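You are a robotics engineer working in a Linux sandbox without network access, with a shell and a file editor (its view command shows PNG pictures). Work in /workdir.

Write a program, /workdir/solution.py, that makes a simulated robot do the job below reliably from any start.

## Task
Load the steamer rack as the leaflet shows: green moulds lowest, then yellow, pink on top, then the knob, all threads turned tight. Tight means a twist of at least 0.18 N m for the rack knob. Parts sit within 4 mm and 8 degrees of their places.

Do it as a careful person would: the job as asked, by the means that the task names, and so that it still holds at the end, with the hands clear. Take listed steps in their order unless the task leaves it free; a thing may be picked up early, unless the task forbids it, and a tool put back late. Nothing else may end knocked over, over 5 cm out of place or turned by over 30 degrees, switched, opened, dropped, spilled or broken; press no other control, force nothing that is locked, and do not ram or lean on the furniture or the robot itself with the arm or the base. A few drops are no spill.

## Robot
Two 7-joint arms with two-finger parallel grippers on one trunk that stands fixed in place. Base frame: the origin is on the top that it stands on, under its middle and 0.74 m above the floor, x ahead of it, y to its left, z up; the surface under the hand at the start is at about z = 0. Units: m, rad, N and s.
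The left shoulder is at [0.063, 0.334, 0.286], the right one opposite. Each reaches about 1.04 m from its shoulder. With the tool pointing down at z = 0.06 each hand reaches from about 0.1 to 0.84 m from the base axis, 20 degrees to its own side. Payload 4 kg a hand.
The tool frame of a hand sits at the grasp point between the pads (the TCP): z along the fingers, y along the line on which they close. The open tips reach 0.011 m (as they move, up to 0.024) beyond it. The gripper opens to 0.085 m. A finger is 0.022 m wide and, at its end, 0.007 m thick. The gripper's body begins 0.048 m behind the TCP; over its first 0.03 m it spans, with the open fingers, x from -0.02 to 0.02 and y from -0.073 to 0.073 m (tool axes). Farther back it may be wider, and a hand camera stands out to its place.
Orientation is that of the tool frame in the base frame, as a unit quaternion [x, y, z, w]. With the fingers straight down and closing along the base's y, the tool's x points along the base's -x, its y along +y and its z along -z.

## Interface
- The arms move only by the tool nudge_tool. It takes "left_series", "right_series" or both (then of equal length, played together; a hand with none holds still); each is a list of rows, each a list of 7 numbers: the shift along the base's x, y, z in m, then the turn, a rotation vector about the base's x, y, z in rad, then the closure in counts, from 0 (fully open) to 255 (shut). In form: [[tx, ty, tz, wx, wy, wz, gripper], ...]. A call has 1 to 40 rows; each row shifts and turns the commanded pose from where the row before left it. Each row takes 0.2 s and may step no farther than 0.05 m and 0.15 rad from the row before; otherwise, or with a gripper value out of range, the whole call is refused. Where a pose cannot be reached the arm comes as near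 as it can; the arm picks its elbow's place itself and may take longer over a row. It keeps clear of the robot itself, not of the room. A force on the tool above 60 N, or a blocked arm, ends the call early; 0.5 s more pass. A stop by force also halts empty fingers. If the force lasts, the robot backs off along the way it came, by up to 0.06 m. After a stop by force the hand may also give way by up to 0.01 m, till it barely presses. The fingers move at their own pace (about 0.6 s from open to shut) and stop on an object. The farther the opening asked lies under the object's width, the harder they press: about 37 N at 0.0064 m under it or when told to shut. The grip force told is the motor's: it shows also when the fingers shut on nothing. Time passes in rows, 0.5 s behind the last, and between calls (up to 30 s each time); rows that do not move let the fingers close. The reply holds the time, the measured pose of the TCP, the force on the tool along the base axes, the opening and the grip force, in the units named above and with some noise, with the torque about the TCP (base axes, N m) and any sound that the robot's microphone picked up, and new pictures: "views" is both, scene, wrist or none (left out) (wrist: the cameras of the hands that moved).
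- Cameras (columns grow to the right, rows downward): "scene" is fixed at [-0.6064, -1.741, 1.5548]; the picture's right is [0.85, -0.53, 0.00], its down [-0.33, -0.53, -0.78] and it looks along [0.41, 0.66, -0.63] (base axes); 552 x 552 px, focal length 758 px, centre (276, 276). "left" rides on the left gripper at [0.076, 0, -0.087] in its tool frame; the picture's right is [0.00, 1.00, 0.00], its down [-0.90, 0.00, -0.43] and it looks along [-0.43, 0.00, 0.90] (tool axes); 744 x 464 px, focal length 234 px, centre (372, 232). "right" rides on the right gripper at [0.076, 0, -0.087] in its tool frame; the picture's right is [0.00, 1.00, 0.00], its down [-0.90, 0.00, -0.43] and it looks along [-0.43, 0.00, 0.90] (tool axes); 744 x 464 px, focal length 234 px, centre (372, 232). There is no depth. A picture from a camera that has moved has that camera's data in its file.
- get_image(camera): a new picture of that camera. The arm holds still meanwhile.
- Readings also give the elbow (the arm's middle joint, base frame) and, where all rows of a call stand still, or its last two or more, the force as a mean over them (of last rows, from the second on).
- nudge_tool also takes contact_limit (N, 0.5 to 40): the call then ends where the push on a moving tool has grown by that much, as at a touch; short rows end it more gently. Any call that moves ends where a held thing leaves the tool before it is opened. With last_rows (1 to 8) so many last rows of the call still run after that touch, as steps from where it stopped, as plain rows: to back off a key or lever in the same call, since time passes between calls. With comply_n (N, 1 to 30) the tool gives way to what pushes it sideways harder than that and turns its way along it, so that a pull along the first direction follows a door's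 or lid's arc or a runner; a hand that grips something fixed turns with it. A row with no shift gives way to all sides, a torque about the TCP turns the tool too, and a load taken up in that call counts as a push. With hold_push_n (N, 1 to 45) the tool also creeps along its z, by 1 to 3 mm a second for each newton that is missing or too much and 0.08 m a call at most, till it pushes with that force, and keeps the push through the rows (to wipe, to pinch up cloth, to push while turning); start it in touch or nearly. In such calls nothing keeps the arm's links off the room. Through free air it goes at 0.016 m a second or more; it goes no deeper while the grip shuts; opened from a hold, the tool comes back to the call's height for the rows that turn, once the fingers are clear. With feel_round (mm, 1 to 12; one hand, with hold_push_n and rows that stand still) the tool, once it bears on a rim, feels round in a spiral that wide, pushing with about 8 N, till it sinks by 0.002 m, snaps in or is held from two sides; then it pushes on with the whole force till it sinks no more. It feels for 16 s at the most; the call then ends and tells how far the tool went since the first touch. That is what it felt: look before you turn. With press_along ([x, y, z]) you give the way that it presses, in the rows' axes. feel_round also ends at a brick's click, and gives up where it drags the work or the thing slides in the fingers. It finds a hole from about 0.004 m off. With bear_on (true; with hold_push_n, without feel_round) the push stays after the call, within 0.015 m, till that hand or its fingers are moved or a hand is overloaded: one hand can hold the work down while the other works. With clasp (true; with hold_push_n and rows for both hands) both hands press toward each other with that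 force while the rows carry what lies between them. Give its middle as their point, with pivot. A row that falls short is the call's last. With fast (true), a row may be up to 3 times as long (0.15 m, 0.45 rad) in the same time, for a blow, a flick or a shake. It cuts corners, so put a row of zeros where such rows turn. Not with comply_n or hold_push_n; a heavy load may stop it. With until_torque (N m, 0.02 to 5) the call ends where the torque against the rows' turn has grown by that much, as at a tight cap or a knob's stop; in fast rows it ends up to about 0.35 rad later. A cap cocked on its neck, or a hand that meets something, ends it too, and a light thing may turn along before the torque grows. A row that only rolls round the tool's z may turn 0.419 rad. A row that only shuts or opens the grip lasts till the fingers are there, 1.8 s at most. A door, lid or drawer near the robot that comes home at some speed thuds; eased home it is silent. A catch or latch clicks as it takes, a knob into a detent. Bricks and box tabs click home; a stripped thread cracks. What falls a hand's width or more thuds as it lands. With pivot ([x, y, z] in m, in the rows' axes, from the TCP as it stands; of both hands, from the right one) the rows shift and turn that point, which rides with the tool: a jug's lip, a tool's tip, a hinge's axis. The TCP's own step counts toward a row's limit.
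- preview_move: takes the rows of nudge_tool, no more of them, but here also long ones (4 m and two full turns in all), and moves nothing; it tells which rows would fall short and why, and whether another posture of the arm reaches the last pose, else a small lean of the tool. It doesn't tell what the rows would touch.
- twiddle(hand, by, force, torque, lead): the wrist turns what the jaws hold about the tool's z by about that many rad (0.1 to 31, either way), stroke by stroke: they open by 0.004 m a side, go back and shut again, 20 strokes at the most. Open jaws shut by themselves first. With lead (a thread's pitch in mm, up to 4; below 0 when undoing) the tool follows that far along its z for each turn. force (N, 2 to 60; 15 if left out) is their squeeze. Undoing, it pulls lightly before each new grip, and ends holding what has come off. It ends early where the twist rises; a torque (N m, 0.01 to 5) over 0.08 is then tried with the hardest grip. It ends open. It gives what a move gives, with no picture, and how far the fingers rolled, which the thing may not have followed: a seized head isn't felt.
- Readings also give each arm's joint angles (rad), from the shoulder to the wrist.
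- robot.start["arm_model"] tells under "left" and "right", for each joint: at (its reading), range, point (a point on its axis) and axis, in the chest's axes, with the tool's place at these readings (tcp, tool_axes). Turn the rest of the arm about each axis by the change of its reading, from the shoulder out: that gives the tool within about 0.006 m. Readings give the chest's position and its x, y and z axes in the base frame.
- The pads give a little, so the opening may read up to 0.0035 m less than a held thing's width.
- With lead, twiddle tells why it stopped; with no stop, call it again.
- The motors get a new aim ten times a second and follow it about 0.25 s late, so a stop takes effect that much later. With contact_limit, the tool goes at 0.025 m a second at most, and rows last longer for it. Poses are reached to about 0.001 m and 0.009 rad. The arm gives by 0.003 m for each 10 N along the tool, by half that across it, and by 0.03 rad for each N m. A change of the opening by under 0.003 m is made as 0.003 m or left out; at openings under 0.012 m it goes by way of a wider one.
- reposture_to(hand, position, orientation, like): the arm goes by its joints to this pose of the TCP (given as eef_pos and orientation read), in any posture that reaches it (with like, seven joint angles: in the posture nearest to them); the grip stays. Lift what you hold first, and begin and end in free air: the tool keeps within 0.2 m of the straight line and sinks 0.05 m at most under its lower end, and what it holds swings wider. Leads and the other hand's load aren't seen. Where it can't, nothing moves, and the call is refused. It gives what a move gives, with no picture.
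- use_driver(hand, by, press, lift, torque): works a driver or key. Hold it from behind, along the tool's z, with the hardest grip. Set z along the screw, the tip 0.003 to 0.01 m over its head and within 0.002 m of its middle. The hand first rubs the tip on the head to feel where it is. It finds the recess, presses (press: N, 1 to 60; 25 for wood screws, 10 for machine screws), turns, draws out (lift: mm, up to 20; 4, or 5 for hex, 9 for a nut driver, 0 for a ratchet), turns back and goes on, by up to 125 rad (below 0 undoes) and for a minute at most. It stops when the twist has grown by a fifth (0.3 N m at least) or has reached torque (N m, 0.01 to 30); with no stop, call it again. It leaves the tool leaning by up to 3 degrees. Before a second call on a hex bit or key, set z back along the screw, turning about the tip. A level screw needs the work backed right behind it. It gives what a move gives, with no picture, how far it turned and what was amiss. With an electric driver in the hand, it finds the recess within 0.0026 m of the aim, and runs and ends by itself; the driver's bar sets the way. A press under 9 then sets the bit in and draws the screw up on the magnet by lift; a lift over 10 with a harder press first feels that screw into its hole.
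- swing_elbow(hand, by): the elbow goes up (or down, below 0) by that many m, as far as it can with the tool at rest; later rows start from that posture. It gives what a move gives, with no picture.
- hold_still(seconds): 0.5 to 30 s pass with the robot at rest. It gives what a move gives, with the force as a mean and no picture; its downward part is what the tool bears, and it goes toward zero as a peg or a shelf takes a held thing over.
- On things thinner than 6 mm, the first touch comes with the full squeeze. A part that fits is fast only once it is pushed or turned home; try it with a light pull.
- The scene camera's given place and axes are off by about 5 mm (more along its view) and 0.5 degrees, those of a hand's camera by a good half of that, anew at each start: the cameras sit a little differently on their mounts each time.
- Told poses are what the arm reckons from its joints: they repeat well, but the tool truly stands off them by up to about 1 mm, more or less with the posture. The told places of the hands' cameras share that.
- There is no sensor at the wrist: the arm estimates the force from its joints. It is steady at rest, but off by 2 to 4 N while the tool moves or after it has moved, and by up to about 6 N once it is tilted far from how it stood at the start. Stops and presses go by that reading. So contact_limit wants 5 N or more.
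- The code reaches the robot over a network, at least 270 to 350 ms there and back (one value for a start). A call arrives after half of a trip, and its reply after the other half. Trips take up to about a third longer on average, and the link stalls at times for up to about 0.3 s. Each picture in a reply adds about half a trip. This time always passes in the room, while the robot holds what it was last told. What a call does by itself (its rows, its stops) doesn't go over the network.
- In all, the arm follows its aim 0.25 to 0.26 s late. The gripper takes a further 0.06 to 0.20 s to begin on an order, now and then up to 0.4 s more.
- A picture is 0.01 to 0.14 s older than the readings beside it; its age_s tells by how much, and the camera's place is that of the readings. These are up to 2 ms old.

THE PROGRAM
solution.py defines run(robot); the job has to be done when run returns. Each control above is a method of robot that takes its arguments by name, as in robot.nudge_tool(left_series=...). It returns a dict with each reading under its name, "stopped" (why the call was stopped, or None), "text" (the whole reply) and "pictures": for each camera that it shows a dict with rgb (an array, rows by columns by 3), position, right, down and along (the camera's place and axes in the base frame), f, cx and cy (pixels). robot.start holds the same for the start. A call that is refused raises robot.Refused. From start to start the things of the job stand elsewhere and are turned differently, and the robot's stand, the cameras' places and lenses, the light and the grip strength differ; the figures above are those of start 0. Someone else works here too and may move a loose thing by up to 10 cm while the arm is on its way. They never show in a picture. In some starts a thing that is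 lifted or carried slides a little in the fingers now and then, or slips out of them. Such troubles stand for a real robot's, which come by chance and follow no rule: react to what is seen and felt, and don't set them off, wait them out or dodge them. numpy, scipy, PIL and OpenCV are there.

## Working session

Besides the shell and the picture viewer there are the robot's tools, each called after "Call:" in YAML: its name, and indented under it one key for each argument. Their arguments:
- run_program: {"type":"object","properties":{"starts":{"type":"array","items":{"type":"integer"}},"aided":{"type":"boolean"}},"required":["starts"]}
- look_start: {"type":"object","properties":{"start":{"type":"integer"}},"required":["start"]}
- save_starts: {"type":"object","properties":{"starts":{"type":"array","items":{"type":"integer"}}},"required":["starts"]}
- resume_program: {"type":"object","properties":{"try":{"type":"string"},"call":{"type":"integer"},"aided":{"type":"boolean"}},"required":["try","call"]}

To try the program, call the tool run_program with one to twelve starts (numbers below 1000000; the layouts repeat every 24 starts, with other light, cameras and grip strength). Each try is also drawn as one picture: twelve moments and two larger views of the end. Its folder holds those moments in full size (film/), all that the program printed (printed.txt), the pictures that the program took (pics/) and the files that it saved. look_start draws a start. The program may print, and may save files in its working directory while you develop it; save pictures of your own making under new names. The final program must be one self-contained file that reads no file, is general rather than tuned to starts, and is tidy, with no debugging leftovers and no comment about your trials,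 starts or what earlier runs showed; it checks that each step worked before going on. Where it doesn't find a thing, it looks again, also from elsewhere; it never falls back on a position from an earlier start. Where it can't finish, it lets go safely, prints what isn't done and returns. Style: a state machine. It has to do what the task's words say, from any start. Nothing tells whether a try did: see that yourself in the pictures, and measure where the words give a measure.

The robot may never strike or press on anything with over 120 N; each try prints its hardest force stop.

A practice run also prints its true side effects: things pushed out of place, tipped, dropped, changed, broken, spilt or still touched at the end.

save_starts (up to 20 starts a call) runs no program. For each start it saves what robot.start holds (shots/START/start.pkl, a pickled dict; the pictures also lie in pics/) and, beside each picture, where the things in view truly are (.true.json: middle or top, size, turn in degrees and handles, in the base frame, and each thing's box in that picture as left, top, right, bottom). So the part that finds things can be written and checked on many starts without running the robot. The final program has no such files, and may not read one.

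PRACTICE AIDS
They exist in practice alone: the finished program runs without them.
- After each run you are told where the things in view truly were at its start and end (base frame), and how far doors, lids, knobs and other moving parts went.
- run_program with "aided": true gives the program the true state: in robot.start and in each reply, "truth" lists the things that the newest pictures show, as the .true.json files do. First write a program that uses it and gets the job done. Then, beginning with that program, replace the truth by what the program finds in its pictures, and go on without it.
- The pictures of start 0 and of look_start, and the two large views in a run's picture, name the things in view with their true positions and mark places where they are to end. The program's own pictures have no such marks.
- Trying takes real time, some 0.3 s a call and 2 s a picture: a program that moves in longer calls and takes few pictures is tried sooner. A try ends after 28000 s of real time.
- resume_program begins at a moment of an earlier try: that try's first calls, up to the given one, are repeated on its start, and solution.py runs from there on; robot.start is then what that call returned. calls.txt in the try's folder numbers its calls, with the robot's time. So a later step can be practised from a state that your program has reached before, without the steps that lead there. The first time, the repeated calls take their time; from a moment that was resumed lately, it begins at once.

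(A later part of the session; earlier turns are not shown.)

```bash
cd /workdir && cat src/c_arm.py src/f_plan.py
```

```text
# ------------------------------------------------------------------------------- moving an arm

ARM_MARGIN = 0.012                                   # least distance of a link from anything
JOINT_MARGIN = 0.22                                  # least angle left to a joint limit
LEAST_AGILITY = 0.055
AMPLE = 0.7                                          # more ease than this is no better
SWING_COST = 0.04
CRUISE = ROD_TOP + 0.055                             # the empty hand travels at least this high
COURSES = ("round", "wide", "straight")
PARKING = {"left": ((0.28, 0.5), (0.34, 0.29), (0.27, 0.3)), "right": ((0.13, -0.61), (0.1, -0.56))}

STRIDE = np.array([0.14, 0.14, 0.06, 0.75, 0.3])     # the longest leg of a detour
DETOUR_BOUNDS = (-0.1, -0.7, 0.17, -np.inf, -0.3), (0.52, 0.55, 0.36, np.inf, 1.0)


@dataclass
class Reach:
    """Postures that the arm can be in at the end of some legs.  Each has what it costs to get
    there, the number of the posture that it set out from, and the elbow's rise before each leg."""
    q: np.ndarray
    cost: np.ndarray
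    origin: np.ndarray
    rises: np.ndarray

    @classmethod
    def of(cls, q, cost=0.0):
        q = np.atleast_2d(q)
        return cls(q, np.zeros(len(q)) + cost, np.arange(len(q)), np.zeros((len(q), 0)))

    def take(self, which):
        return Reach(self.q[which], self.cost[which], self.origin[which], self.rises[which])

    def thinned(self):
        """Without the postures that are close to a cheaper one."""
        kept, left = [], np.argsort(self.cost)
        while len(left):
            kept.append(left[0])
            left = left[length(self.q[left] - self.q[left[0]]) > 0.14]
        return self.take(kept)


@dataclass
class Aim:
    """A pose for the empty hand, the legs that are to follow, and the postures there that allow them."""
    pose: np.ndarray
    onward: list
    postures: np.ndarray
    cost: float
    purpose: object = None


@dataclass
class Way:
    aim: Aim
    legs: list
    cost: float


def apart(postures, others):
    """How far each posture is from each of the others; the joints that carry the arm count most."""
    weights = (1.5, 4, 0.7, 2.5, 0.3, 0.5, 0.2)
    return cdist(postures * weights, others * weights)


def most_novel(postures, known, count):
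    """The numbers of those postures that are most unlike the known ones and each other."""
    novelty, chosen = apart(postures, known).min(1), []
    while len(chosen) < min(count, len(postures)):
        chosen.append(novelty.argmax())
        novelty = np.minimum(novelty, apart(postures, postures[chosen[-1:]])[:, 0])
    return chosen


def legs_of(path):
    """Cuts a path of the hand into short legs, between which the elbow may be swung."""
    poses = resample(path, 0.035, 0.15)
    cuts = np.linspace(0, len(poses) - 1, math.ceil((len(poses) - 1) / 5) + 1).round().astype(int)
    return [poses[a:b + 1] for a, b in zip(cuts, cuts[1:])]


def upright_midway(path):
    """The same path with the hand held upright in its middle, where it then rolls more easily."""
    return np.c_[path[:, :4], path[:, 4] * np.clip(np.abs(np.linspace(-2.5, 2.5, len(path))) - 1, 0, 1)]


def strain(ease):
    return np.maximum(AMPLE - ease, 0) ** 2


def legs_between(poses):
    return [resample(ends, 0.035, 0.15) for ends in zip(poses, poses[1:])]


class Detours:
    """A tree of routes for the empty hand, which branch out from the postures of some aims.

    They unwind a joint, or bring the elbow over the top of its circle, which no swing does."""

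    def __init__(self, arm, aims, posts):
        self.arm, self.posts = arm, posts
        self.aims = [aim for aim in aims for _ in aim.postures]
        self.routes = [aim.pose[None] for aim in self.aims]
        self.q, self.cost = np.vstack([aim.postures for aim in aims]), np.array([aim.cost for aim in self.aims])
        self.staleness = np.zeros(len(self.q))

    def grow(self, wanted):
        """Adds random legs to the routes that end near the wanted postures or in new ground."""
        arm, posts, draw = self.arm, self.posts, self.arm.draw
        parents = np.argsort(self.staleness)[:25]
        self.staleness[parents] += 0.5
        reach = Reach.of(self.q[parents], self.cost[parents])
        least = arm.outset(reach, posts) if len(self.q) < 50 else 0.05
        reach = arm.swung(reach, posts, least, 0)
        reach = reach.take(draw.integers(len(reach.q), size=600))
        starts = np.array([self.routes[k][-1] for k in parents[reach.origin]])
        ends = np.clip(starts + STRIDE * draw.uniform(-1, 1, starts.shape), *DETOUR_BOUNDS)
        reach, free = arm.followed(reach, np.linspace(starts, ends, 6), posts, least)
        kept = np.flatnonzero(free)[most_novel(reach.q[free], self.q, 90)]
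        kept = kept[arm.passes(np.linspace(starts[kept], ends[kept], 12), posts)]
        reach = reach.take(kept)
        self.aims += [self.aims[k] for k in parents[reach.origin]]
        self.routes += [np.vstack([self.routes[k], end]) for k, end in zip(parents[reach.origin], ends[kept])]
        self.staleness = np.r_[self.staleness, apart(reach.q, wanted).min(1) - 3 * apart(reach.q, self.q).min(1)]
        self.q, self.cost = np.vstack([self.q, reach.q]), np.r_[self.cost, reach.cost]
        return np.arange(len(self.q) - len(kept), len(self.q))


class Arm:
    """One arm: its readings, its clearance in the room, and its moves.

    The hand goes exactly along the rows that it is given, while the elbow drifts along.  The shelf
    is too low for the elbow, so it is swung aside, with the hand at rest, wherever that is needed."""

    def __init__(self, robot, side, readings, room):
        self.robot, self.side, self.readings, self.room = robot, side, readings, room
        self.kin = Kinematics(robot.start["arm_model"][side], np.array(robot.start["chest position"]))
        self.column = (*self.kin.shoulder[:2], 0.05, 0, 0.34)
        self.other = None
        self.aim = self.position, self.axes          # the commanded pose
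        self.closure = 0
        self.mount = np.zeros(6)                     # the camera's true place on its mount
        self.shunned = []                            # grips that have not worked
        self.draw = np.random.default_rng(0)

    @property
    def q(self):
        return np.array(self.readings[self.side + "_joint angles"])

    @property
    def position(self):
        return np.array(self.readings[self.side + "_eef_pos"])

    @property
    def axes(self):
        return Rotation.from_quat(self.readings[self.side + "_orientation"]).as_matrix()

    @property
    def opening(self):
        return self.readings[self.side + "_opening"]

    @property
    def pose(self):
        """The commanded pose as (x, y, z, azimuth, tilt)."""
        position, axes = self.aim
        azimuth = bearing(axes[:, 1]) - math.pi / 2
        return np.r_[position, azimuth, math.atan2(-axes[:2, 2] @ heading(azimuth), -axes[2, 2])]

    def holds(self, width):
        return self.readings[self.side + "_finger_force"] > 6 and abs(self.opening - width) < 0.008

    # -- clearance

    def outline(self):
        """A few balls that cover the whole arm as it stands now."""
        links, tcp, tool = self.kin.links(self.q)
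        hand = np.vstack([WRIST_BALLS, BRACKET_BALLS, (0, 0.035, -0.06, 0.045), (0, -0.035, -0.06, 0.045),
                          (0, 0, -0.01, 0.055)])
        return np.vstack([links, carried(hand, tcp, tool)])

    def surroundings_gap(self, balls, posts):
        return np.minimum.reduce([self.room.gap(balls), ball_gap(balls, self.other.outline()),
                                  post_gap(balls, [self.column, self.other.column, *posts])])

    def eases(self, q, posts):
        """How freely each joint and each piece of arm and wrist stands in these postures.

        Below 0 a margin is broken."""
        valid = np.isfinite(q).all(-1)
        links, tcp, tool = self.kin.links(q[valid])
        wrist = carried(WRIST_BALLS, tcp, tool)
        gaps = self.surroundings_gap(np.concatenate([links, wrist], -2), [post for post in posts if post[4] > 0.1])
        gaps[:, :8] = np.minimum(gaps[:, :8], links[..., 2] - links[..., 3] - Room.CLUTTER)
        gaps[:, 8:] = np.minimum(gaps[:, 8:], ball_gap(wrist, links[:, :3]))
        slack = self.kin.slack(q[valid]) - JOINT_MARGIN
        untangled = np.minimum(slack[:, [2, 4]].min(1) / 1.4, AMPLE + q[valid, 1] * self.kin.sense[1])
        eases = np.full(valid.shape + (9 + gaps.shape[1],), -10.0)
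        eases[valid] = np.c_[slack / 0.25, np.maximum(untangled, 0.2),
                             (self.kin.agility(q[valid]) - LEAST_AGILITY) / 0.06, (gaps - ARM_MARGIN) / 0.03]
        return eases

    def standing_ease(self, poses, posts):
        """The ease at each pose with the best place of the elbow, however the rolling joints are wound."""
        return np.delete(self.eases(self.kin.postures(poses), posts), [0, 2, 4, 6, 7], -1).min(-1).max(-1)

    def hand_gap(self, poses, opening, posts, load=()):
        """The clearance of the fingers, and of what they hold, at each pose."""
        balls = np.vstack([finger_balls(opening), BRACKET_BALLS, *load])
        return self.surroundings_gap(carried(balls, poses[..., :3], tool_axes(poses)), posts).min(-1)

    # -- planning

    def aim_at(self, pose, onward, cost, posts, purpose=None):
        """The aim, if any posture at this pose lets the arm go on along the legs."""
        q = self.kin.postures(pose[None])[0]
        q = np.vstack([q, q * (1, -1, 1, 1, 1, 1, 1) + (math.pi, 0, math.pi, 0, 0, 0, 0)])
        if self.q[5] * self.kin.sense[5] < 0:        # the wrist is bent the other way
            q = np.vstack([q, q * (1, 1, 1, 1, 1, -1, 1) + (0, 0, 0, 0, math.pi, 0, math.pi)])
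        q = wrap(q[self.eases(wrap(q), posts).min(-1) >= 0])
        end = len(q) and self.rehearse(Reach.of(q), onward, posts)
        return Aim(pose, onward, q[np.unique(end.origin)], cost, purpose) if end else None

    def outset(self, reach, posts):
        """The least eases for the first legs: what stands too tight may stay so, but get no worse."""
        return np.minimum(self.eases(reach.q, posts).max(0) - 0.05, 0)

    def swung(self, reach, posts, least, leeway):
        """These postures, and all that a swing of the elbow leads to."""
        q = self.kin.swings(reach.q, leeway)[1:]
        eases, rises = self.eases(q, posts), self.kin.elbow_height(q) - self.kin.elbow_height(reach.q)
        costs = SWING_COST + 0.1 * np.abs(rises) + 0.2 * np.maximum.accumulate(strain(eases.min(-1)))
        worth = np.logical_and.accumulate((eases >= least).all(-1)) & (np.abs(rises) > 0.012)
        before, none = reach.take(np.r_[np.arange(len(reach.q)), np.nonzero(worth)[2]]), 0 * reach.cost
        return Reach(np.vstack([reach.q, q[worth]]), before.cost + np.r_[none, costs[worth]], before.origin,
                     np.column_stack([before.rises, np.r_[none, rises[worth]]]))

    def followed(self, reach, leg, posts, least):
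        """Where a leg takes these postures, and which of them have room all along it."""
        track = self.kin.follow(reach.q, leg)
        eases = self.eases(track, posts)
        return (replace(reach, q=track[-1], cost=reach.cost + 0.005 * len(leg) + strain(eases.min(-1)).mean(0)),
                (eases >= least).all((0, 2)))

    def rehearse(self, reach, legs, posts, leeway=0.0):
        """Plays legs through on the model, with every swing before each; None if there is no way."""
        outset = self.outset(reach, posts)
        for count, leg in enumerate(legs):
            least = np.minimum(outset * (count < 2), -leeway)
            reach, free = self.followed(self.swung(reach, posts, least, leeway).thinned(), leg, posts, least)
            if not free.any():
                return None
            reach = reach.take(free)
        return reach

    def bearing_change(self, start, end):
        """By how much the arm turns about its column between two places."""
        return bearing(end[:2] - self.kin.shoulder[:2]) - bearing(start[:2] - self.kin.shoulder[:2])

    def winding(self, twist):
        """About how far the last joint turns, if the hand is turned by this much against the arm."""
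        return -self.kin.sense[6] * twist

    def path(self, start, end, level, ramp, course):
        """A path of the hand between two poses: straight, round the arm's column, or wider round it.

        Over the share `ramp` of the way at each end the hand goes to and from the level."""
        share = np.linspace(0, 1, 10)
        path = start + share[:, None] * (end - start)
        if course != "straight":
            column = self.kin.shoulder[:2]
            radius = np.interp(share, (0, 1), length(path[[0, -1], :2] - column))
            radius += 0.09 * np.sin(math.pi * share) * (course == "wide")
            angle = bearing(start[:2] - column) + share * self.bearing_change(start, end)
            path[:, :2] = column + radius[:, None] * heading(angle)
        path[:, 2] = np.interp(share, (0, ramp, 1 - ramp, 1), (start[2], level, level, end[2])) if ramp else level
        return np.vstack([start, path, end])

    def passes(self, paths, posts):
        """Whether the empty hand has room along these paths, given by their poses along the first axis."""
        least = min(ARM_MARGIN, self.hand_gap(self.pose, self.opening, posts) - 0.002)
        return self.hand_gap(paths, self.opening, posts).min(0) >= least

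    def plain_paths(self, start, end, posts, least_ease):
        """Those of the usual paths between two poses that seem to have room for the empty hand."""
        for ramp in (1 / 3, 0):
            for course in COURSES:
                path = self.path(start, end, max(CRUISE, (start[2] + end[2]) / 2), ramp, course)
                rolling = abs(end[3] - start[3] - self.bearing_change(start, end)) > 1 and min(start[4], end[4]) > 0.2
                for path in (upright_midway(path), path) if rolling else (path,):
                    if self.passes(resample(path, 0.015, 0.1), posts) and self.standing_ease(path[2:-2], posts).min() >= least_ease:
                        yield path

    def completed(self, q, route, return_route, aim, posts):
        """The way along a route that ends in this posture, plainly on to the end of the aim's
        return route, with the wrist going either way round, and back along that."""
        reach, start, target = Reach.of(q), route[-1], return_route[-1]
        before, after = legs_between(route), legs_between(return_route[::-1])
        unturned = start[3] + self.bearing_change(start, target)
        rolls = {by: abs(q[6] + self.winding(by)) for by in wrap(target[3] - unturned) + TAU * np.arange(-1, 2)}
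        for by in sorted((by for by in rolls if rolls[by] < 3.8), key=rolls.get):
            end = np.r_[target[:3], unturned + by, target[4]]
            for path in islice(self.plain_paths(start, end, posts, self.outset(reach, posts).min()), 1 if before or after else 3):
< truncated lines 302-335 >
...elf.detour_to(tried, posts, patience)
        return min(ways, key=lambda way: way.cost, default=None)

    # -- moves

    def call(self, control, **arguments):
        try:
            self.readings.update(control(**arguments))
        except self.robot.Refused as refusal:
            raise Trouble(f"the {self.side} arm refused a move: {refusal}") from refusal
        if self.readings["stopped"]:
            self.aim = self.position, self.axes
        return self.readings["stopped"]

    def rows(self, poses):
        positions = np.vstack([self.aim[0], poses[:, :3]])
        axes = np.concatenate([self.aim[1][None], tool_axes(poses)])
        turns = Rotation.from_matrix(axes[1:] @ transposed(axes[:-1])).as_rotvec()
        return [[*map(float, row), self.closure] for row in np.hstack([np.diff(positions, axis=0), turns])]

    def glide(self, *corners, step=0.03, swing=0.13, **options):
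        """Moves the tool through these poses; gives the reason if it was stopped on the way."""
        corners = np.vstack([self.pose, *corners])
        corners[:, 3] = np.unwrap(corners[:, 3])
        poses = resample(corners, step, swing, ease=True)[1:]
        for piece in np.array_split(poses, math.ceil(len(poses) / 40)):
            rows = self.rows(piece)
            self.aim = piece[-1, :3], tool_axes(piece[-1])
            stopped = self.call(self.robot.nudge_tool, **{self.side + "_series": rows}, **options)
            if stopped:
                return stopped
        return None

    def move(self, *corners, **options):
        """A glide through free air, which has to arrive."""
        stopped = self.glide(*corners, **options)
        if stopped or length(self.position - self.aim[0]) > 0.006:
            self.aim = self.position, self.axes
            raise Trouble(f"the {self.side} hand did not arrive: {stopped or 'it fell short'}")

    def swing(self, rise):
        before = self.q
        stopped = self.call(self.robot.swing_elbow, hand=self.side, by=float(rise + math.copysign(0.003, rise)))
        if stopped or length(self.q - before) < 0.025:
            raise Trouble(f"the {self.side} elbow did not swing: {stopped or 'it fell short'}")

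    def go(self, legs, posts, ahead=()):
        """Goes along these legs, and leaves the elbow where it is needed for the legs ahead."""
        legs, swings = list(legs), 0
        while legs or ahead:
            reach = (self.rehearse(Reach.of(self.q), [*legs, *ahead], posts, leeway=0.15)
                     or self.rehearse(Reach.of(self.q), [*legs, *ahead], posts, leeway=0.35))
            if reach is None or swings > 4:
                raise Trouble(f"the {self.side} arm has no room to go on")
            rises = reach.rises[(reach.cost + 0.05 * swings * (reach.rises[:, 0] != 0)).argmin()]
            if rises[0]:
                self.swing(rises[0])
                swings += 1
            elif legs:
                count = min(np.r_[np.flatnonzero(rises), len(legs), 4])
                self.move(*(leg[1:] for leg in legs[:count]))
                legs, swings = legs[count:], 0
            else:
                break

    def set_opening(self, opening):
        self.closure = int(np.clip(round(255 * (1 - opening / FULLY_OPEN)), 0, 255))
        self.call(self.robot.nudge_tool, **{self.side + "_series": [[0.0] * 6 + [self.closure]]})

    def rise(self, posts):
        """Lifts the hand straight up, clear of the parts round it."""
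        pose = self.pose
        top = max([Room.CLUTTER] + [top for x, y, radius, _, top in posts if length(pose[:2] - (x, y)) < radius + 0.08])
        if pose[2] < top + 0.04:
            self.glide(raised(pose, top + 0.04 - pose[2]), contact_limit=15)

    def shot(self):
        return Shot(self, self.robot.get_image(camera=self.side)["pictures"][self.side])

    # -- places to stand

    def stand_at(self, poses, posts, dislike, patience):
        """Takes the empty hand to the least disliked of these poses that it finds a way to."""
        ease = np.minimum(self.standing_ease(poses, posts), (self.hand_gap(poses, self.opening, posts) - ARM_MARGIN) / 0.03)
        order = [k for k in np.argsort(dislike + 2 * strain(ease)) if ease[k] >= 0]
        way = self.way_to(filter(None, (self.aim_at(poses[k], [], dislike[k], posts) for k in order[:6])), posts, patience)
        if way is None:
            raise Trouble(f"the {self.side} arm finds no way to where it should stand")
        self.go(way.legs, posts)

    def stand_over(self, eye, azimuth, posts):
        """Brings the camera to this point, looking down, with the hand near this azimuth."""
        poses = np.array([(0, 0, 0, azimuth + by, tilt) for by in np.arange(12) * TAU / 12 for tilt in (0.1, 0.3)])
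        poses[:, :3] = eye - tool_axes(poses) @ CAMERA
        self.stand_at(poses, posts, np.abs(wrap(poses[:, 3] - azimuth)), 40)

    def park(self, posts):
        """Folds the arm away to its own side of the table."""
        places = np.array(PARKING[self.side])
        if length(places - self.position[:2]).min() > 0.02 or self.position[2] < CRUISE - 0.02:
            start = self.pose
            poses = np.array([(*place, CRUISE, start[3] + self.bearing_change(start, place) + by, 0)
                              for place in places for by in (0, 0.7, -0.7, 1.4, -1.4)])
            self.stand_at(poses, posts, 0.1 * np.arange(len(poses)), 150)


# ---------------------------------------------------------------------------- planning a transfer

WIDTH = {"mould": 0.052, "plate": 0.0235, "spacer": 0.022, "knob": 0.037}        # where it is gripped
GRIP_DEPTH = {"mould": 0.011, "plate": 0.0145, "spacer": 0.011, "knob": 0.015}    # finger tips below its top
PLAY = 0.016                                         # the fingers open by this much more than the width
ANY_TILT = np.radians([10, 20, 30, 40, 50])
THREADING_TILT = np.radians([38])                    # the camera then looks down the bore, at the rod
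RACK_TILTS = {"mould": ANY_TILT, "plate": THREADING_TILT, "spacer": THREADING_TILT, "knob": np.zeros(1)}
AZIMUTHS = np.radians(np.arange(-180, 180, 15))
HAND_MARGIN = 0.003
STROKE = 2.2                                         # how far the hand rolls at a time to turn the knob
LIFT = 0.07                                          # a carried part then clears all loose ones
OVER_ROD = ROD_TOP + 0.025


def posts_of(parts):
    """Upright cylinders (x, y, radius, bottom, top) that cover these parts."""
    posts = []
    for part in parts:
        if part.kind == "foot":
            posts.append((*part.xy, ROD_RADIUS, 0, ROD_TOP))
        elif part.kind == "plate":
            posts += [(*part.xy, HUB_RADIUS, 0, part.top), (*part.xy, RADIUS["plate"], -1, part.base - 0.005)]
        else:
            posts.append((*part.xy, RADIUS[part.kind], 0, part.top))
    return posts


def holes(plate):
    return plate.xy + HOLE_OFFSET * heading(plate.yaw + np.arange(3) * TAU / 3)


def seated_mould(plate, xy, colour):
    return Part("mould", xy, plate.base + MOULD_SEAT - HEIGHT["mould"], colour=colour)


def grip_pose(part, azimuth, tilt):
    """The pose in which the pads bear on the top of this part's side."""
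    azimuth, tilt = np.broadcast_arrays(azimuth, tilt)
    tip, depth = finger_reach(WIDTH[part.kind]), GRIP_DEPTH[part.kind]
    back = tip * np.sin(tilt) - np.minimum(2 / 3 * depth * np.tan(tilt), PAD_HALF_WIDTH * np.cos(tilt))
    z = part.top - depth + tip * np.cos(tilt) + PAD_HALF_WIDTH * np.sin(tilt)
    return np.concatenate([part.xy + back[..., None] * heading(azimuth), np.stack([z, azimuth, tilt], -1)], -1)


def grips(part, azimuths, tilts):
    return grip_pose(part, *np.meshgrid(azimuths, tilts)).reshape(-1, 5)


def sighting_pose(xy, pose):
    """This pose, moved sideways till the camera is straight above a place."""
    return np.r_[xy - (tool_axes(pose) @ CAMERA)[:2], pose[2:]]


def look_pose(part, grip):
    """Where the hand stops to look at a part before it takes it in this grip."""
    return sighting_pose(part.xy, raised(grip, 0.05))


def way_out(goal, place):
    """The pose above a place in which the finger tips are clear again."""
    return raised(place, max((OVER_ROD if goal.racked else 0) - goal.top + GRIP_DEPTH[goal.kind], 0.06))


def covering_balls(part):
    if part.kind == "plate":
        balls = np.column_stack([0.066 * heading(np.arange(16) * TAU / 16), np.tile((0.01, 0.014), (16, 1))])
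    else:
        balls = np.array([(0, 0, HEIGHT[part.kind] / 2, math.hypot(RADIUS[part.kind], HEIGHT[part.kind] / 2))])
    return balls + (*part.xy, part.base, 0)


def load_balls(part, grip):
    """Balls in the tool frame that cover the part when it is held in this grip."""
    balls = covering_balls(part)
    balls[:, :3] = (balls[:, :3] - grip[:3]) @ tool_axes(grip)
    return balls


@dataclass
class Transfer:
    """How one arm takes a part to its goal.  The poses are those of the hand."""
    arm: Arm
    part: Part
    goal: Part
    pick: np.ndarray
    carry: np.ndarray                                # from above the pick to above the place
    place: np.ndarray

    @property
    def threaded(self):
        """Whether the part goes over the rod."""
        return self.goal.racked and self.goal.kind != "mould"

    @property
    def screwed(self):
        return self.goal.racked and self.goal.kind == "knob"

    def taking(self):
        """The leg from the look at the part till it is lifted."""
        look = look_pose(self.part, self.pick)
        return resample([look, raised(self.pick, look[2] - self.pick[2]), self.pick, self.carry[0]], 0.035, 0.15)

    def placing(self):
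        """The leg from above the place till the hand is clear again."""
        hover, place = self.carry[-1], self.place
        corners = [hover, place]
        if self.screwed:
            corners = [hover, sighting_pose(self.goal.xy, hover), hover, place, turned(place, -STROKE), place]
        return resample(corners + [way_out(self.goal, place)], 0.035, 0.2)

    def legs(self):
        return [self.taking(), *legs_of(self.carry), self.placing()]


def carry_paths(arm, part, goal, pick, place, posts):
    """Paths with room for hand and part from above the pick to above the place, the lowest first."""
    low = OVER_ROD if goal.racked and goal.kind != "mould" else max(LIFT, goal.top + 0.027)
    load = [load_balls(part, pick)]
    for top, ramp in ((low, 4 / 9), (max(low, OVER_ROD), 1 / 3), (max(low, OVER_ROD), 0)):
        for course in COURSES:
            path = arm.path(raised(pick, LIFT - part.base), raised(place, top - goal.base),
                            top + pick[2] - part.base, ramp, course)
            if (arm.hand_gap(resample(path, 0.012, 0.1), WIDTH[part.kind], posts, load).min() >= 2 * HAND_MARGIN
                    and arm.standing_ease(resample(path, 0.04, 0.2), posts).min() >= 0):
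                yield path


def grip_ease(arm, part, poses, posts):
    """How freely hand and arm can come down to each of these grips of a part."""
    descent = poses + np.linspace(0, 0.09, 7)[:, None, None] * (0, 0, 1, 0, 0)
    gap = np.minimum(arm.hand_gap(descent, WIDTH[part.kind] + PLAY, posts).min(0),
                     arm.hand_gap(poses, WIDTH[part.kind], posts))
    ease = (gap - HAND_MARGIN) / 0.008
    roomy = ease >= 0
    if roomy.any():
        ease[roomy] = np.minimum(ease[roomy], arm.standing_ease(poses[roomy], posts))
    return ease


def mishaps(arm, poses):
    """How often a grip much like each of these has not worked."""
    return sum((length(poses[:, :3] - grip[:3]) < 0.02) & (np.abs(wrap(poses[:, 3] - grip[3])) < 0.5) for grip in arm.shunned)


def grip_pairs(arm, part, goal, posts):
    """Pairs of a pick and a place that each have room, with a first guess at their cost."""
    tilts = RACK_TILTS[part.kind] if goal.racked else ANY_TILT
    keyed = part.kind == "plate"                     # the other parts may be turned at will
    picks, places = grips(part, AZIMUTHS, tilts), grips(goal, AZIMUTHS + (goal.yaw - part.yaw) * keyed, tilts)
    pick_ease, place_ease = grip_ease(arm, part, picks, posts), grip_ease(arm, goal, places, posts)
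    looks = np.array([look_pose(part, pick) for pick in picks])
    pick_ease = np.minimum(pick_ease, arm.standing_ease(looks, posts))
    pick_ease[arm.hand_gap(looks, WIDTH[part.kind] + PLAY, posts) < ARM_MARGIN] = -1
    pick_cost, place_cost = strain(pick_ease) + mishaps(arm, picks), strain(place_ease) + mishaps(arm, places)
    swing = arm.bearing_change(part.xy, goal.xy)
    pairs = []
    for i in np.flatnonzero(pick_ease >= 0):
        wound = wrap(arm.q[6] + arm.winding(picks[i, 3] - arm.pose[3] - arm.bearing_change(arm.pose, part.xy)))
        for j in np.flatnonzero((place_ease >= 0) & (places[:, 4] == picks[i, 4])):
            twist = wrap(places[j, 3] - picks[i, 3] - swing)
            if keyed and abs(wrap(part.yaw + swing + twist - goal.yaw, TAU / 3)) > 0.01:
                continue
            for extra in (twist, twist - math.copysign(TAU, twist)):
                roll = wound + arm.winding(extra)
                rolls = [wound, roll] + [roll + arm.winding(-STROKE)] * (goal.kind == "knob" and goal.racked)
                cost = 0.05 * abs(extra) + 0.3 * picks[i, 4] + pick_cost[i] + place_cost[j]
                guess = cost + 0.05 * abs(wound - arm.q[6]) + 0.4 * max(np.abs(rolls).max() - 2.3, 0)
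                place = np.r_[places[j, :3], picks[i, 3] + swing + extra, places[j, 4]]
                pairs.append((guess, cost, (i, (goal, j)), goal, picks[i], place))
    return pairs


def transfer_aims(arm, part, goals, posts, patience):
    """Aims from which this arm can take the part to one of the goals, the likeliest first.

    Grips that have been tried become less likely; `patience` is the number of tries."""
    pairs, tried = [pair for goal in goals for pair in grip_pairs(arm, part, goal, posts)], Counter()
    for _ in range(min(patience, len(pairs))):
        index = min(range(len(pairs)), key=lambda k: pairs[k][0] + 0.06 * sum(tried[end] for end in pairs[k][2]))
        _, cost, ends, goal, pick, place = pairs.pop(index)
        tried.update(ends)
        for carry in islice(carry_paths(arm, part, goal, pick, place, posts), 2):
            transfer = Transfer(arm, part, goal, pick, carry, place)
            aim = arm.aim_at(look_pose(part, pick), transfer.legs(), cost, posts, transfer)
            if aim:
                yield aim
                break


def handiest_yaw(arm, foot, posts):
    """The turn of the plates in which this arm gets at all holes best; as drawn, if that will do."""
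    def merit(yaw):
        plate = Part("plate", foot.xy, COLLAR_TOP, yaw)
        moulds = [seated_mould(plate, xy, "") for xy in holes(plate)]
        return min(AMPLE, *(grip_ease(arm, mould, grips(mould, AZIMUTHS, ANY_TILT), posts).max()
                            for mould in moulds)) - 0.3 * abs(yaw)
    return max(np.radians([0, 20, -20, 40, -40, 60]), key=merit)
```

```bash
cd /workdir && cat src/g_job.py
```

```text
# -------------------------------------------------------------------------------------- the job

STEPS = (["plate"] + ["green mould"] * 3 + ["spacer", "plate"] + ["yellow mould"] * 3
         + ["spacer", "plate"] + ["pink mould"] * 3 + ["knob"])
SURVEY_VIEWS = (("right", (0.33, -0.04, 0.36), 0), ("right", (0.3, -0.16, 0.36), -90), ("right", (0.3, -0.45, 0.36), 180),
                ("left", (0.38, 0.22, 0.33), 0), ("left", (0.32, -0.05, 0.36), 90), ("left", (0.33, 0.25, 0.36), 180))
MORE_VIEWS = (("right", (0.1, -0.6, 0.36), 90), ("right", (-0.12, -0.17, 0.36), -60), ("right", (-0.18, -0.4, 0.36), 0),
              ("left", (0.2, 0.2, 0.36), -90), ("left", (0.45, 0.3, 0.33), -90), ("right", (0.42, -0.2, 0.36), 90))
ANYWHERE = [(0.3, 0, 1.0, 0, ROD_TOP + 0.005)]      # a post for a rod that has not been seen yet
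TOUCH = 8                                            # N; ends a move that meets something
SQUEEZE = {"mould": 0.004, "plate": 0.012, "spacer": 0.012, "knob": 0.012}     # opening asked under the width
PITCH, THREAD_TURNS = 0.0015, 6
PUSH = 14                                            # N, on the knob while it is tightened
TIGHT = 0.45                                         # N m; the 0.18 asked for, with room for the reading's error
MOST_SETBACKS = 8                                    # for any one step
MOST_RELAYS = 3


def best_sighted(sightings, wanted):
    """The wanted parts, as far as they were sighted, each where it was seen most and best."""
    groups = []
    for score, part in sorted(sightings, key=lambda entry: -entry[0]):
        group = next((g for g in groups if g[1].name == part.name and length(g[1].xy - part.xy) < 0.02), None)
        if group:
            group[0] += score - 0.4
        else:
            groups.append([score - 0.4, part])
    parts = []
    for weight, part in sorted(groups, key=lambda group: -group[0]):
        if (weight > 0.22 and sum(other.name == part.name for other in parts) < wanted.count(part.name)
                and not any(overlap(part, other) for other in parts)):
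            parts.append(part)
    return parts


def overlap(part, other):
    return length(part.xy - other.xy) < 0.8 * (RADIUS[part.kind] + RADIUS[other.kind])


def same(part, other):
    return part.name == other.name and length(part.xy - other.xy) < 0.01


class Job:
    """The state machine: each state does its work and gives the next state, or None at the end."""

    def __init__(self, robot):
        self.robot, self.room, readings = robot, Room(), dict(robot.start)
        self.arms = {side: Arm(robot, side, readings, self.room) for side in ("left", "right")}
        self.arms["left"].other, self.arms["right"].other = self.arms["right"], self.arms["left"]
        self.foot = None
        self.loose, self.rack = [], []               # parts on the table, and those on the rack
        self.vacant = []                             # parts as they stood before they were taken
        self.rack_in_doubt = False
        self.way = self.transfer = None
        self.hold = None                             # the held part's underside, in the tool frame
        self.realignments = 0
        self.turns = None                            # of the knob, while it is being screwed on
        self.views_taken, self.setbacks, self.relays = Counter(), Counter(), Counter()

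    def run(self):
        state = self.survey
        while state:
            try:
                state = state()
            except Exception as trouble:             # whatever went wrong, the hands are still to end clear
                print(f"{state.__name__}: {trouble}")
                self.setbacks[len(self.rack)] += 1
                if state == self.give_up:
                    return
                state = self.recover if self.setbacks[len(self.rack)] <= MOST_SETBACKS else self.give_up

    # -- what is known of the table

    def posts(self, without=None):
        if self.foot is None:
            return ANYWHERE
        return posts_of([part for part in (self.foot, *self.rack, *self.loose) if part is not without])

    def missing(self):
        return list(Counter(STEPS[len(self.rack):]) - Counter(part.name for part in self.loose))

    @property
    def top_plate(self):
        return next((part for part in self.rack[::-1] if part.kind == "plate"), None)

    def look_from(self, side, eye, azimuth):
        """A picture from about there, or else from as far as the arm has come."""
        arm = self.arms[side]
        self.views_taken[side, eye, azimuth] += 1
        try:
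            arm.other.park(self.posts())
            arm.stand_over(np.array(eye), math.radians(azimuth), self.posts())
        except Trouble as trouble:
            print(f"looking round: {trouble}")
        return arm.shot()

    def notice(self, shot):
        """Takes note of parts that a picture shows in a new place; tells whether there are any."""
        for part in self.rack:
            shot.hide(covering_balls(part))
        known = self.loose + ([] if self.rack else [self.foot])
        found = detect(shot, 0.5)
        unseen = [part for part in known if not any(same(part, seen) for _, seen in found)]
        changed = False
        for score, seen in found:
            if (score < 0.6 or any(overlap(part, seen) and (part not in unseen or same(part, seen)) for part in known)
                    or fit([shot], [seen])[0] < 0.5):
                continue
            former = [part for part in unseen if part.name == seen.name and length(part.xy - seen.xy) < STRAYING]
            seen.views = [shot]
            if seen.name in self.missing():
                self.loose.append(seen)
            elif former:
                part = min(former, key=lambda part: length(part.xy - shot.eye[:2]))
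                part.xy, part.yaw, part.views = seen.xy, seen.yaw, seen.views
                unseen.remove(part)
            else:
                continue
            changed = True
        return changed

    def sight_rack(self, shot, astray=False):
        """Measures the uppermost plate, which turns freely, or the bare foot; tells whether it was seen."""
        disc, stack = self.top_plate or self.foot, [self.foot, *self.rack]
        tier = stack.index(disc)
        filled = [length(holes(disc) - part.xy).argmin() for part in stack[tier:] if part.kind == "mould"]
        seen = sight_disc(shot, disc, filled, astray)
        self.rack_in_doubt = seen is None
        if seen:
            spin = turn(2, seen.yaw - disc.yaw)[:2, :2]
            for part in stack[tier + 1:]:
                part.xy = seen.xy + spin @ (part.xy - disc.xy)
            if length(seen.xy - self.foot.xy) > 0.003:
                for part in stack[:tier]:
                    part.xy = part.xy + seen.xy - disc.xy
            disc.xy, disc.yaw = seen.xy, seen.yaw
        return not self.rack_in_doubt

    # -- states: finding the parts

    def survey(self):
        """Looks over the whole table, and finds from that how the cameras truly sit on the hands."""
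        first = Shot(self.arms["left"], self.robot.start["pictures"]["left"])
        self.room.fit_round([part for _, part in detect(first, 0.5) if part.kind == "plate"])
        sightings, overview = [], []
        for count, view in enumerate(SURVEY_VIEWS + MORE_VIEWS, 1):
            overview.append(self.look_from(*view))
            sightings += detect(overview[-1], 0.5)
            parts = best_sighted(sightings, STEPS + ["foot"])
            self.room.fit_round(parts)
            if count >= len(SURVEY_VIEWS) and len(parts) > len(STEPS):
                break
        if not {"foot", "plate", "mould"} <= {part.kind for part in parts}:
            raise Trouble("the rack's foot and the trays were not all found")
        for side in ("right", "left"):
            views = [shot for shot in overview if shot.arm.side == side]
            marks = [part for part in parts if part.kind in ("plate", "foot") or (part.kind, side) == ("mould", "right")]
            fit(views, marks, (8, 5, 3, 2), mount=True)
            for part in parts:
                part.views = part.views + views
                if part.kind in ("spacer", "knob"):
                    fit(views, [part], (6, 3, 2))
        self.foot = next(part for part in parts if part.kind == "foot")
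        self.loose = [part for part in parts if part is not self.foot]
        return self.search

    def search(self):
        """Looks again, view by view, till the rack and all that it still needs have been seen."""
        near = self.transfer.arm.position[:2] if self.transfer else self.foot.xy
        views = sorted(SURVEY_VIEWS + MORE_VIEWS, key=lambda view: 0.15 * self.views_taken[view] + length(view[1][:2] - near))
        if self.rack_in_doubt:
            views.insert(0, (self.transfer.arm.side, (*self.foot.xy, 0.36), 0))
        if self.transfer:
            views.insert(0, None)                    # from where the hand is
        while self.rack_in_doubt or self.missing():
            if not views:
                print("not found:", ", ".join(self.missing()) or "the rack")
                return self.give_up
            view = views.pop(0)
            shot = self.look_from(*view) if view else self.transfer.arm.shot()
            if self.rack_in_doubt:
                self.sight_rack(shot, astray=True)
            self.notice(shot)
        return self.choose

    # -- states: planning

    def goals(self):
        """The places on the rack that the next part may go to."""
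        name, xy, plate = STEPS[len(self.rack)], self.foot.xy, self.top_plate
        if name == "plate" and plate:
            return [Part(name, xy, plate.base + TIER, plate.yaw)]
        if name == "plate":
            return [Part(name, xy, COLLAR_TOP, handiest_yaw(self.arms["right"], self.foot, self.posts()))]
        if name in ("spacer", "knob"):
            return [Part(name, xy, plate.top)]
        return [seated_mould(plate, hole, name.split()[0]) for hole in holes(plate)
                if not any(part.name == name and length(part.xy - hole) < 0.02 for part in self.rack)]

    def direct(self, arms, parts, goals, patience):
        """A way to a transfer to one of the goals, for the first of these arms and parts that has one."""
        ways = (arm.way_to(islice(transfer_aims(arm, part, goals, self.posts(part), patience), 8), self.posts(), 2 * patience)
                for arm in arms for part in parts)
        return next(filter(None, ways), None)

    def stops(self, part):
        """The part as it would stand in places left by others, or close by on the bare table."""
        vacated = [replace(part, xy=spot.xy, base=spot.base, views=[]) for spot in self.vacant
                   if RADIUS[spot.kind] >= RADIUS[part.kind]]
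        close_by = [replace(part, xy=xy, base=0.0, views=[]) for xy in part.xy + 0.08 * heading(np.arange(12) * TAU / 12)
                    if 0.03 < xy[0] < self.room.shelf_front - 0.125 - RADIUS[part.kind]]
        for stops in (vacated, close_by):
            free = [stop for stop in stops if all(length(stop.xy - other.xy) > RADIUS[stop.kind] + RADIUS[other.kind] + 0.005
                                                  for other in (self.foot, *self.loose))]
            yield from sorted(free, key=lambda stop: length(stop.xy - (0.33, -0.2 if part.kind == "mould" else 0.1)))[:4]

    def relay(self, arms, parts, goals):
        """A way to a transfer to a stop, from which the part can then be taken to a goal."""
        self.relays[len(self.rack)] += 1
        for part in parts if self.relays[len(self.rack)] <= MOST_RELAYS else ():
            for stop in self.stops(part):
                onward = (aim for arm in arms for aim in transfer_aims(arm, stop, goals, self.posts(part), 15))
                way = any(onward) and self.direct(arms, [part], [stop], 25)
                if way:
                    return way
        return None

    def choose(self):
        """Picks the next part, the arm for it and its way."""
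        if len(self.rack) == len(STEPS):
            return self.finish
        name = STEPS[len(self.rack)]
        arms = [self.arms[side] for side in (("right", "left") if "mould" in name else ("left", "right"))]
        first = arms[0].kin.shoulder[:2] if "mould" in name else self.foot.xy
        parts = sorted((part for part in self.loose if part.name == name), key=lambda part: length(part.xy - first))
        arms[1].park(self.posts())
        goals = self.goals()
        self.way = self.direct(arms[:1], parts, goals, 20)
        if self.way is None:
            arms[0].park(self.posts())
            self.way = (self.direct(arms[1:], parts, goals, 20) or self.relay(arms, parts, goals)
                        or self.direct(arms, parts, goals, 100))
        if self.way is None:
            self.loose = [part for part in self.loose if part.name != name]
            raise Trouble(f"no way was found to bring a {name} to the rack")
        self.transfer = self.way.aim.purpose
        return self.approach

    # -- states: one transfer

    def approach(self):
        """Brings the camera over the part and measures it."""
        move = self.transfer
        arm, part = move.arm, move.part
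        arm.set_opening(WIDTH[part.kind] + PLAY)
        arm.go(self.way.legs, self.posts(), ahead=move.legs())
        shot = arm.shot()
        if self.notice(shot):
            return self.choose
        seen = replace(part)
        if measure(shot, seen, height=True) < 0.4 or not same(part, seen):
            self.loose.remove(part)
            arm.shunned.append(move.pick)
            raise Trouble(f"the {part.name} is not where it was")
        fit([shot] + [view for view in part.views if view.arm is arm], [seen], (3, 2), height=True)
        seen.base = np.clip(seen.base, 0, TRAY_FLOOR)
        fit([shot], [seen], (3, 2))
        part.xy, part.base, part.yaw = seen.xy, seen.base, seen.yaw
        move.pick = grip_pose(part, *move.pick[3:])
        return self.grasp

    def grasp(self):
        move = self.transfer
        arm, part = move.arm, move.part
        self.loose.remove(part)
        arm.move(raised(move.pick, arm.pose[2] - move.pick[2]), raised(move.pick, 0.025))
        if arm.glide(move.pick, contact_limit=TOUCH):
            arm.shunned.append(move.pick)
            raise Trouble(f"the fingers met something on their way down to the {part.name}")
        arm.set_opening(WIDTH[part.kind] - SQUEEZE[part.kind])
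        self.hold = (np.r_[part.xy, part.base] - arm.position) @ arm.axes
        self.vacant.append(part)
        self.check_grip()
        return self.carry

    def check_grip(self):
        arm, part = self.transfer.arm, self.transfer.part
        if not arm.holds(WIDTH[part.kind]):
            raise Trouble(f"the {part.name} is not in the fingers")

    def held(self):
        """The part in the fingers, as it stands now."""
        move = self.transfer
        place = move.arm.position + move.arm.axes @ self.hold
        return replace(move.part, xy=place[:2], base=place[2], yaw=move.part.yaw + wrap(move.arm.pose[3] - move.pick[3]))

    def pose_for(self, base):
        """The pose that brings the held part to this height over its goal."""
        move, held = self.transfer, self.held()
        return move.arm.pose + np.r_[move.goal.xy - held.xy, base - held.base, 0, 0]

    def carry(self):
        move = self.transfer
        move.arm.move(raised(move.pick, 0.01), step=0.006)
        move.arm.move(move.carry[0])
        move.arm.go(legs_of(move.carry), self.posts(), ahead=[move.placing()])
        self.check_grip()
        self.realignments = 0
        return self.align

    def align(self):
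        """Measures the part in the fingers, and its goal, with the same camera."""
        move = self.transfer
        arm, goal = move.arm, move.goal
        if move.screwed:
            arm.move(sighting_pose(goal.xy, arm.pose))
        shot, held, expected = arm.shot(), self.held(), goal.xy
        match = measure_held(shot, held)
        if match > 0.3 and (held.kind != "knob" or length(held.xy - self.held().xy) > 0.0015):
            self.hold = (np.r_[held.xy, held.base] - arm.position) @ arm.axes
        shot.hide_part(held)
        if goal.racked and not self.sight_rack(shot):
            arm.shunned.append(move.place)
            raise Trouble("the rack is not where it was")
        if move.threaded:
            goal.xy = self.foot.xy = sight_rod(shot, self.foot.xy)
        elif goal.racked:
            goal.xy = min(holes(self.top_plate), key=lambda hole: length(hole - goal.xy))
        off = length(goal.xy - (expected if move.screwed else held.xy))
        arm.move(self.pose_for(self.held().base))
        self.realignments += 1
        return self.align if off > 0.003 and self.realignments < 3 else self.seat

    def seat(self):
        """Lowers the part by feel, over the rod or into its hole."""
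        move = self.transfer
        arm, goal = move.arm, move.goal
        stopped = move.threaded and arm.glide(self.pose_for(ROD_TOP + 0.006), contact_limit=TOUCH)
        stopped = stopped or arm.glide(self.pose_for(goal.base - 0.001), contact_limit=TOUCH)
        self.check_grip()
        if self.held().base > (ROD_TOP - 0.002 if move.screwed else goal.base + 0.009):
            arm.shunned.append(move.place)
            self.rack_in_doubt = True
            raise Trouble(f"the {goal.name} did not go down to its place: {stopped}")
        move.place, self.turns = arm.pose, 0.0 if move.screwed else None
        return self.screw if move.screwed else self.release

    def release(self):
        move = self.transfer
        move.arm.set_opening(WIDTH[move.part.kind] + PLAY)
        self.hold = self.turns = None
        (self.rack if move.goal.racked else self.loose).append(move.goal)
        move.arm.move(way_out(move.goal, move.arm.pose))
        return self.check if move.goal.racked and not move.screwed else self.choose

    def shows_in_place(self, shot, part):
        return self.sight_rack(shot) and (part.kind != "mould" or part.colour == colour_name(
            shot.colours(part.xy, part.top, (0.005, 0.011, 0.017)), share=0.5))

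    def check(self):
        """Looks whether the part stays in its place on the rack; if in doubt, also from other sides."""
        arm, goal = self.transfer.arm, self.transfer.goal
        for by in (0, 1.0, -2.0):
            if by:
                arm.stand_over(np.r_[goal.xy, 0.35], arm.pose[3] + by, self.posts())
            if self.shows_in_place(arm.shot(), goal):
                return self.choose
        self.rack.remove(goal)
        raise Trouble(f"the {goal.name} is not seen in its place")

    # -- states: the knob

    def regrip(self, roll, stroke):
        """Takes the knob afresh, with the hand at this roll from where it set it on, and room for a stroke."""
        arm, place = self.transfer.arm, self.transfer.place
        arm.set_opening(WIDTH["knob"] + PLAY)
        place = raised(place, -PITCH * min(self.turns, THREAD_TURNS))
        start, end = turned(place, wrap(arm.pose[3] - place[3])), turned(place, roll)
        arm.move(start)
        arm.go(legs_between([start, end]), self.posts(), ahead=legs_between([end, turned(end, stroke)]))
        arm.set_opening(WIDTH["knob"] - SQUEEZE["knob"])
        self.check_grip()

    def twist(self, by, **options):
        """Rolls the hand with the knob; tells whether the twist has stopped it."""
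        arm = self.transfer.arm
        start = arm.pose
        stopped = arm.glide(turned(start, by), **options)
        self.turns += wrap(start[3] - arm.pose[3]) / TAU
        return "torque" in (stopped or "")

    def screw(self):
        """Runs the knob down its thread, stroke by stroke, till it is nearly home."""
        while self.turns < THREAD_TURNS - 0.2:
            self.regrip(0, -STROKE)
            if self.twist(-min(STROKE, TAU * (THREAD_TURNS - 0.1 - self.turns)), until_torque=TIGHT + 0.1):
                break
        return self.tighten

    def pressed_tight(self):
        """A slow stroke, pressing on the knob so that the rack's foot does not spin along."""
        arm = self.transfer.arm
        self.regrip(-0.5, -0.45)
        tight = self.twist(-0.45, swing=0.018, hold_push_n=PUSH, until_torque=TIGHT)
        arm.set_opening(WIDTH["knob"] + PLAY)
        if not tight:                                # the push has left the commanded pose lower
            arm.glide(raised(arm.pose, 0.0005 * PUSH))
            arm.aim = arm.position, arm.axes
        return tight

    def tighten(self):
        """The knob is tight once the twist has stopped two strokes running."""
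        if self.turns > THREAD_TURNS + 2:
            print("The knob turns without getting tight.")
            return self.unscrew
        if not (self.pressed_tight() and self.pressed_tight()):
            return self.screw
        if self.turns < THREAD_TURNS - 2:
            print("The knob jams before it is down.")
            return self.unscrew
        return self.release

    def unscrew(self):
        """Takes a knob that has not run true off its thread again."""
        while self.turns > -1:
            self.regrip(-STROKE, STROKE)
            self.twist(STROKE)
        self.turns = None
        raise Trouble("the knob has to be set on afresh")

    def finish(self):
        print("The rack is loaded and its knob is tight.")
        self.retire()

    def retire(self):
        for arm in self.arms.values():
            try:
                arm.park(self.posts())
            except Trouble as trouble:
                print(f"parking: {trouble}")

    # -- states: after a setback

    def recover(self):
        """Sets down what is still held where it came from, and gets the hand clear."""
        if self.turns is not None:
            return self.screw
        if self.holding():
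            self.put_back()
        elif self.hold is not None and self.fell_home():
            return self.release
        self.let_go()
        return self.search if self.foot else self.survey

    def fell_home(self):
        """Whether a part that has left the fingers must have dropped straight into its place."""
        move, part = self.transfer, self.held()
        lined_up = length(part.xy - move.goal.xy) < 0.004
        return lined_up and move.goal.racked and (not move.threaded or part.base < ROD_TOP) and not move.screwed

    def holding(self):
        return self.hold is not None and self.transfer.arm.holds(WIDTH[self.transfer.part.kind])

    def put_back(self):
        move = self.transfer
        arm, part = move.arm, move.part
        way = move.carry[length(move.carry[:, :2] - arm.pose[:2]).argmin()::-1].copy()
        way[:, 3] += arm.pose[3] - way[0, 3] - wrap(arm.pose[3] - way[0, 3])
        arm.go(legs_of([arm.pose, raised(arm.pose, max(way[0, 2] - arm.pose[2], 0)), *way]), self.posts())
        move.goal = part
        arm.move(self.pose_for(self.held().base))
        arm.glide(self.pose_for(part.base - 0.001), contact_limit=TOUCH)
        self.loose.append(part)

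    def let_go(self):
        if self.transfer:
            self.transfer.arm.set_opening(WIDTH[self.transfer.part.kind] + PLAY)
            self.hold = None
            self.transfer.arm.rise(self.posts())

    def give_up(self):
        """Lowers what is held till it rests on something, lets go, and gets the hands clear."""
        print("Not done:", ", ".join(STEPS[len(self.rack):]))
        try:
            if self.holding() and self.turns is None:
                arm = self.transfer.arm
                arm.glide(raised(arm.pose, -self.held().base), contact_limit=TOUCH)
            self.let_go()
        except Trouble as trouble:
            print(f"letting go: {trouble}")
        self.retire()


def run(robot):
    Job(robot).run()
```

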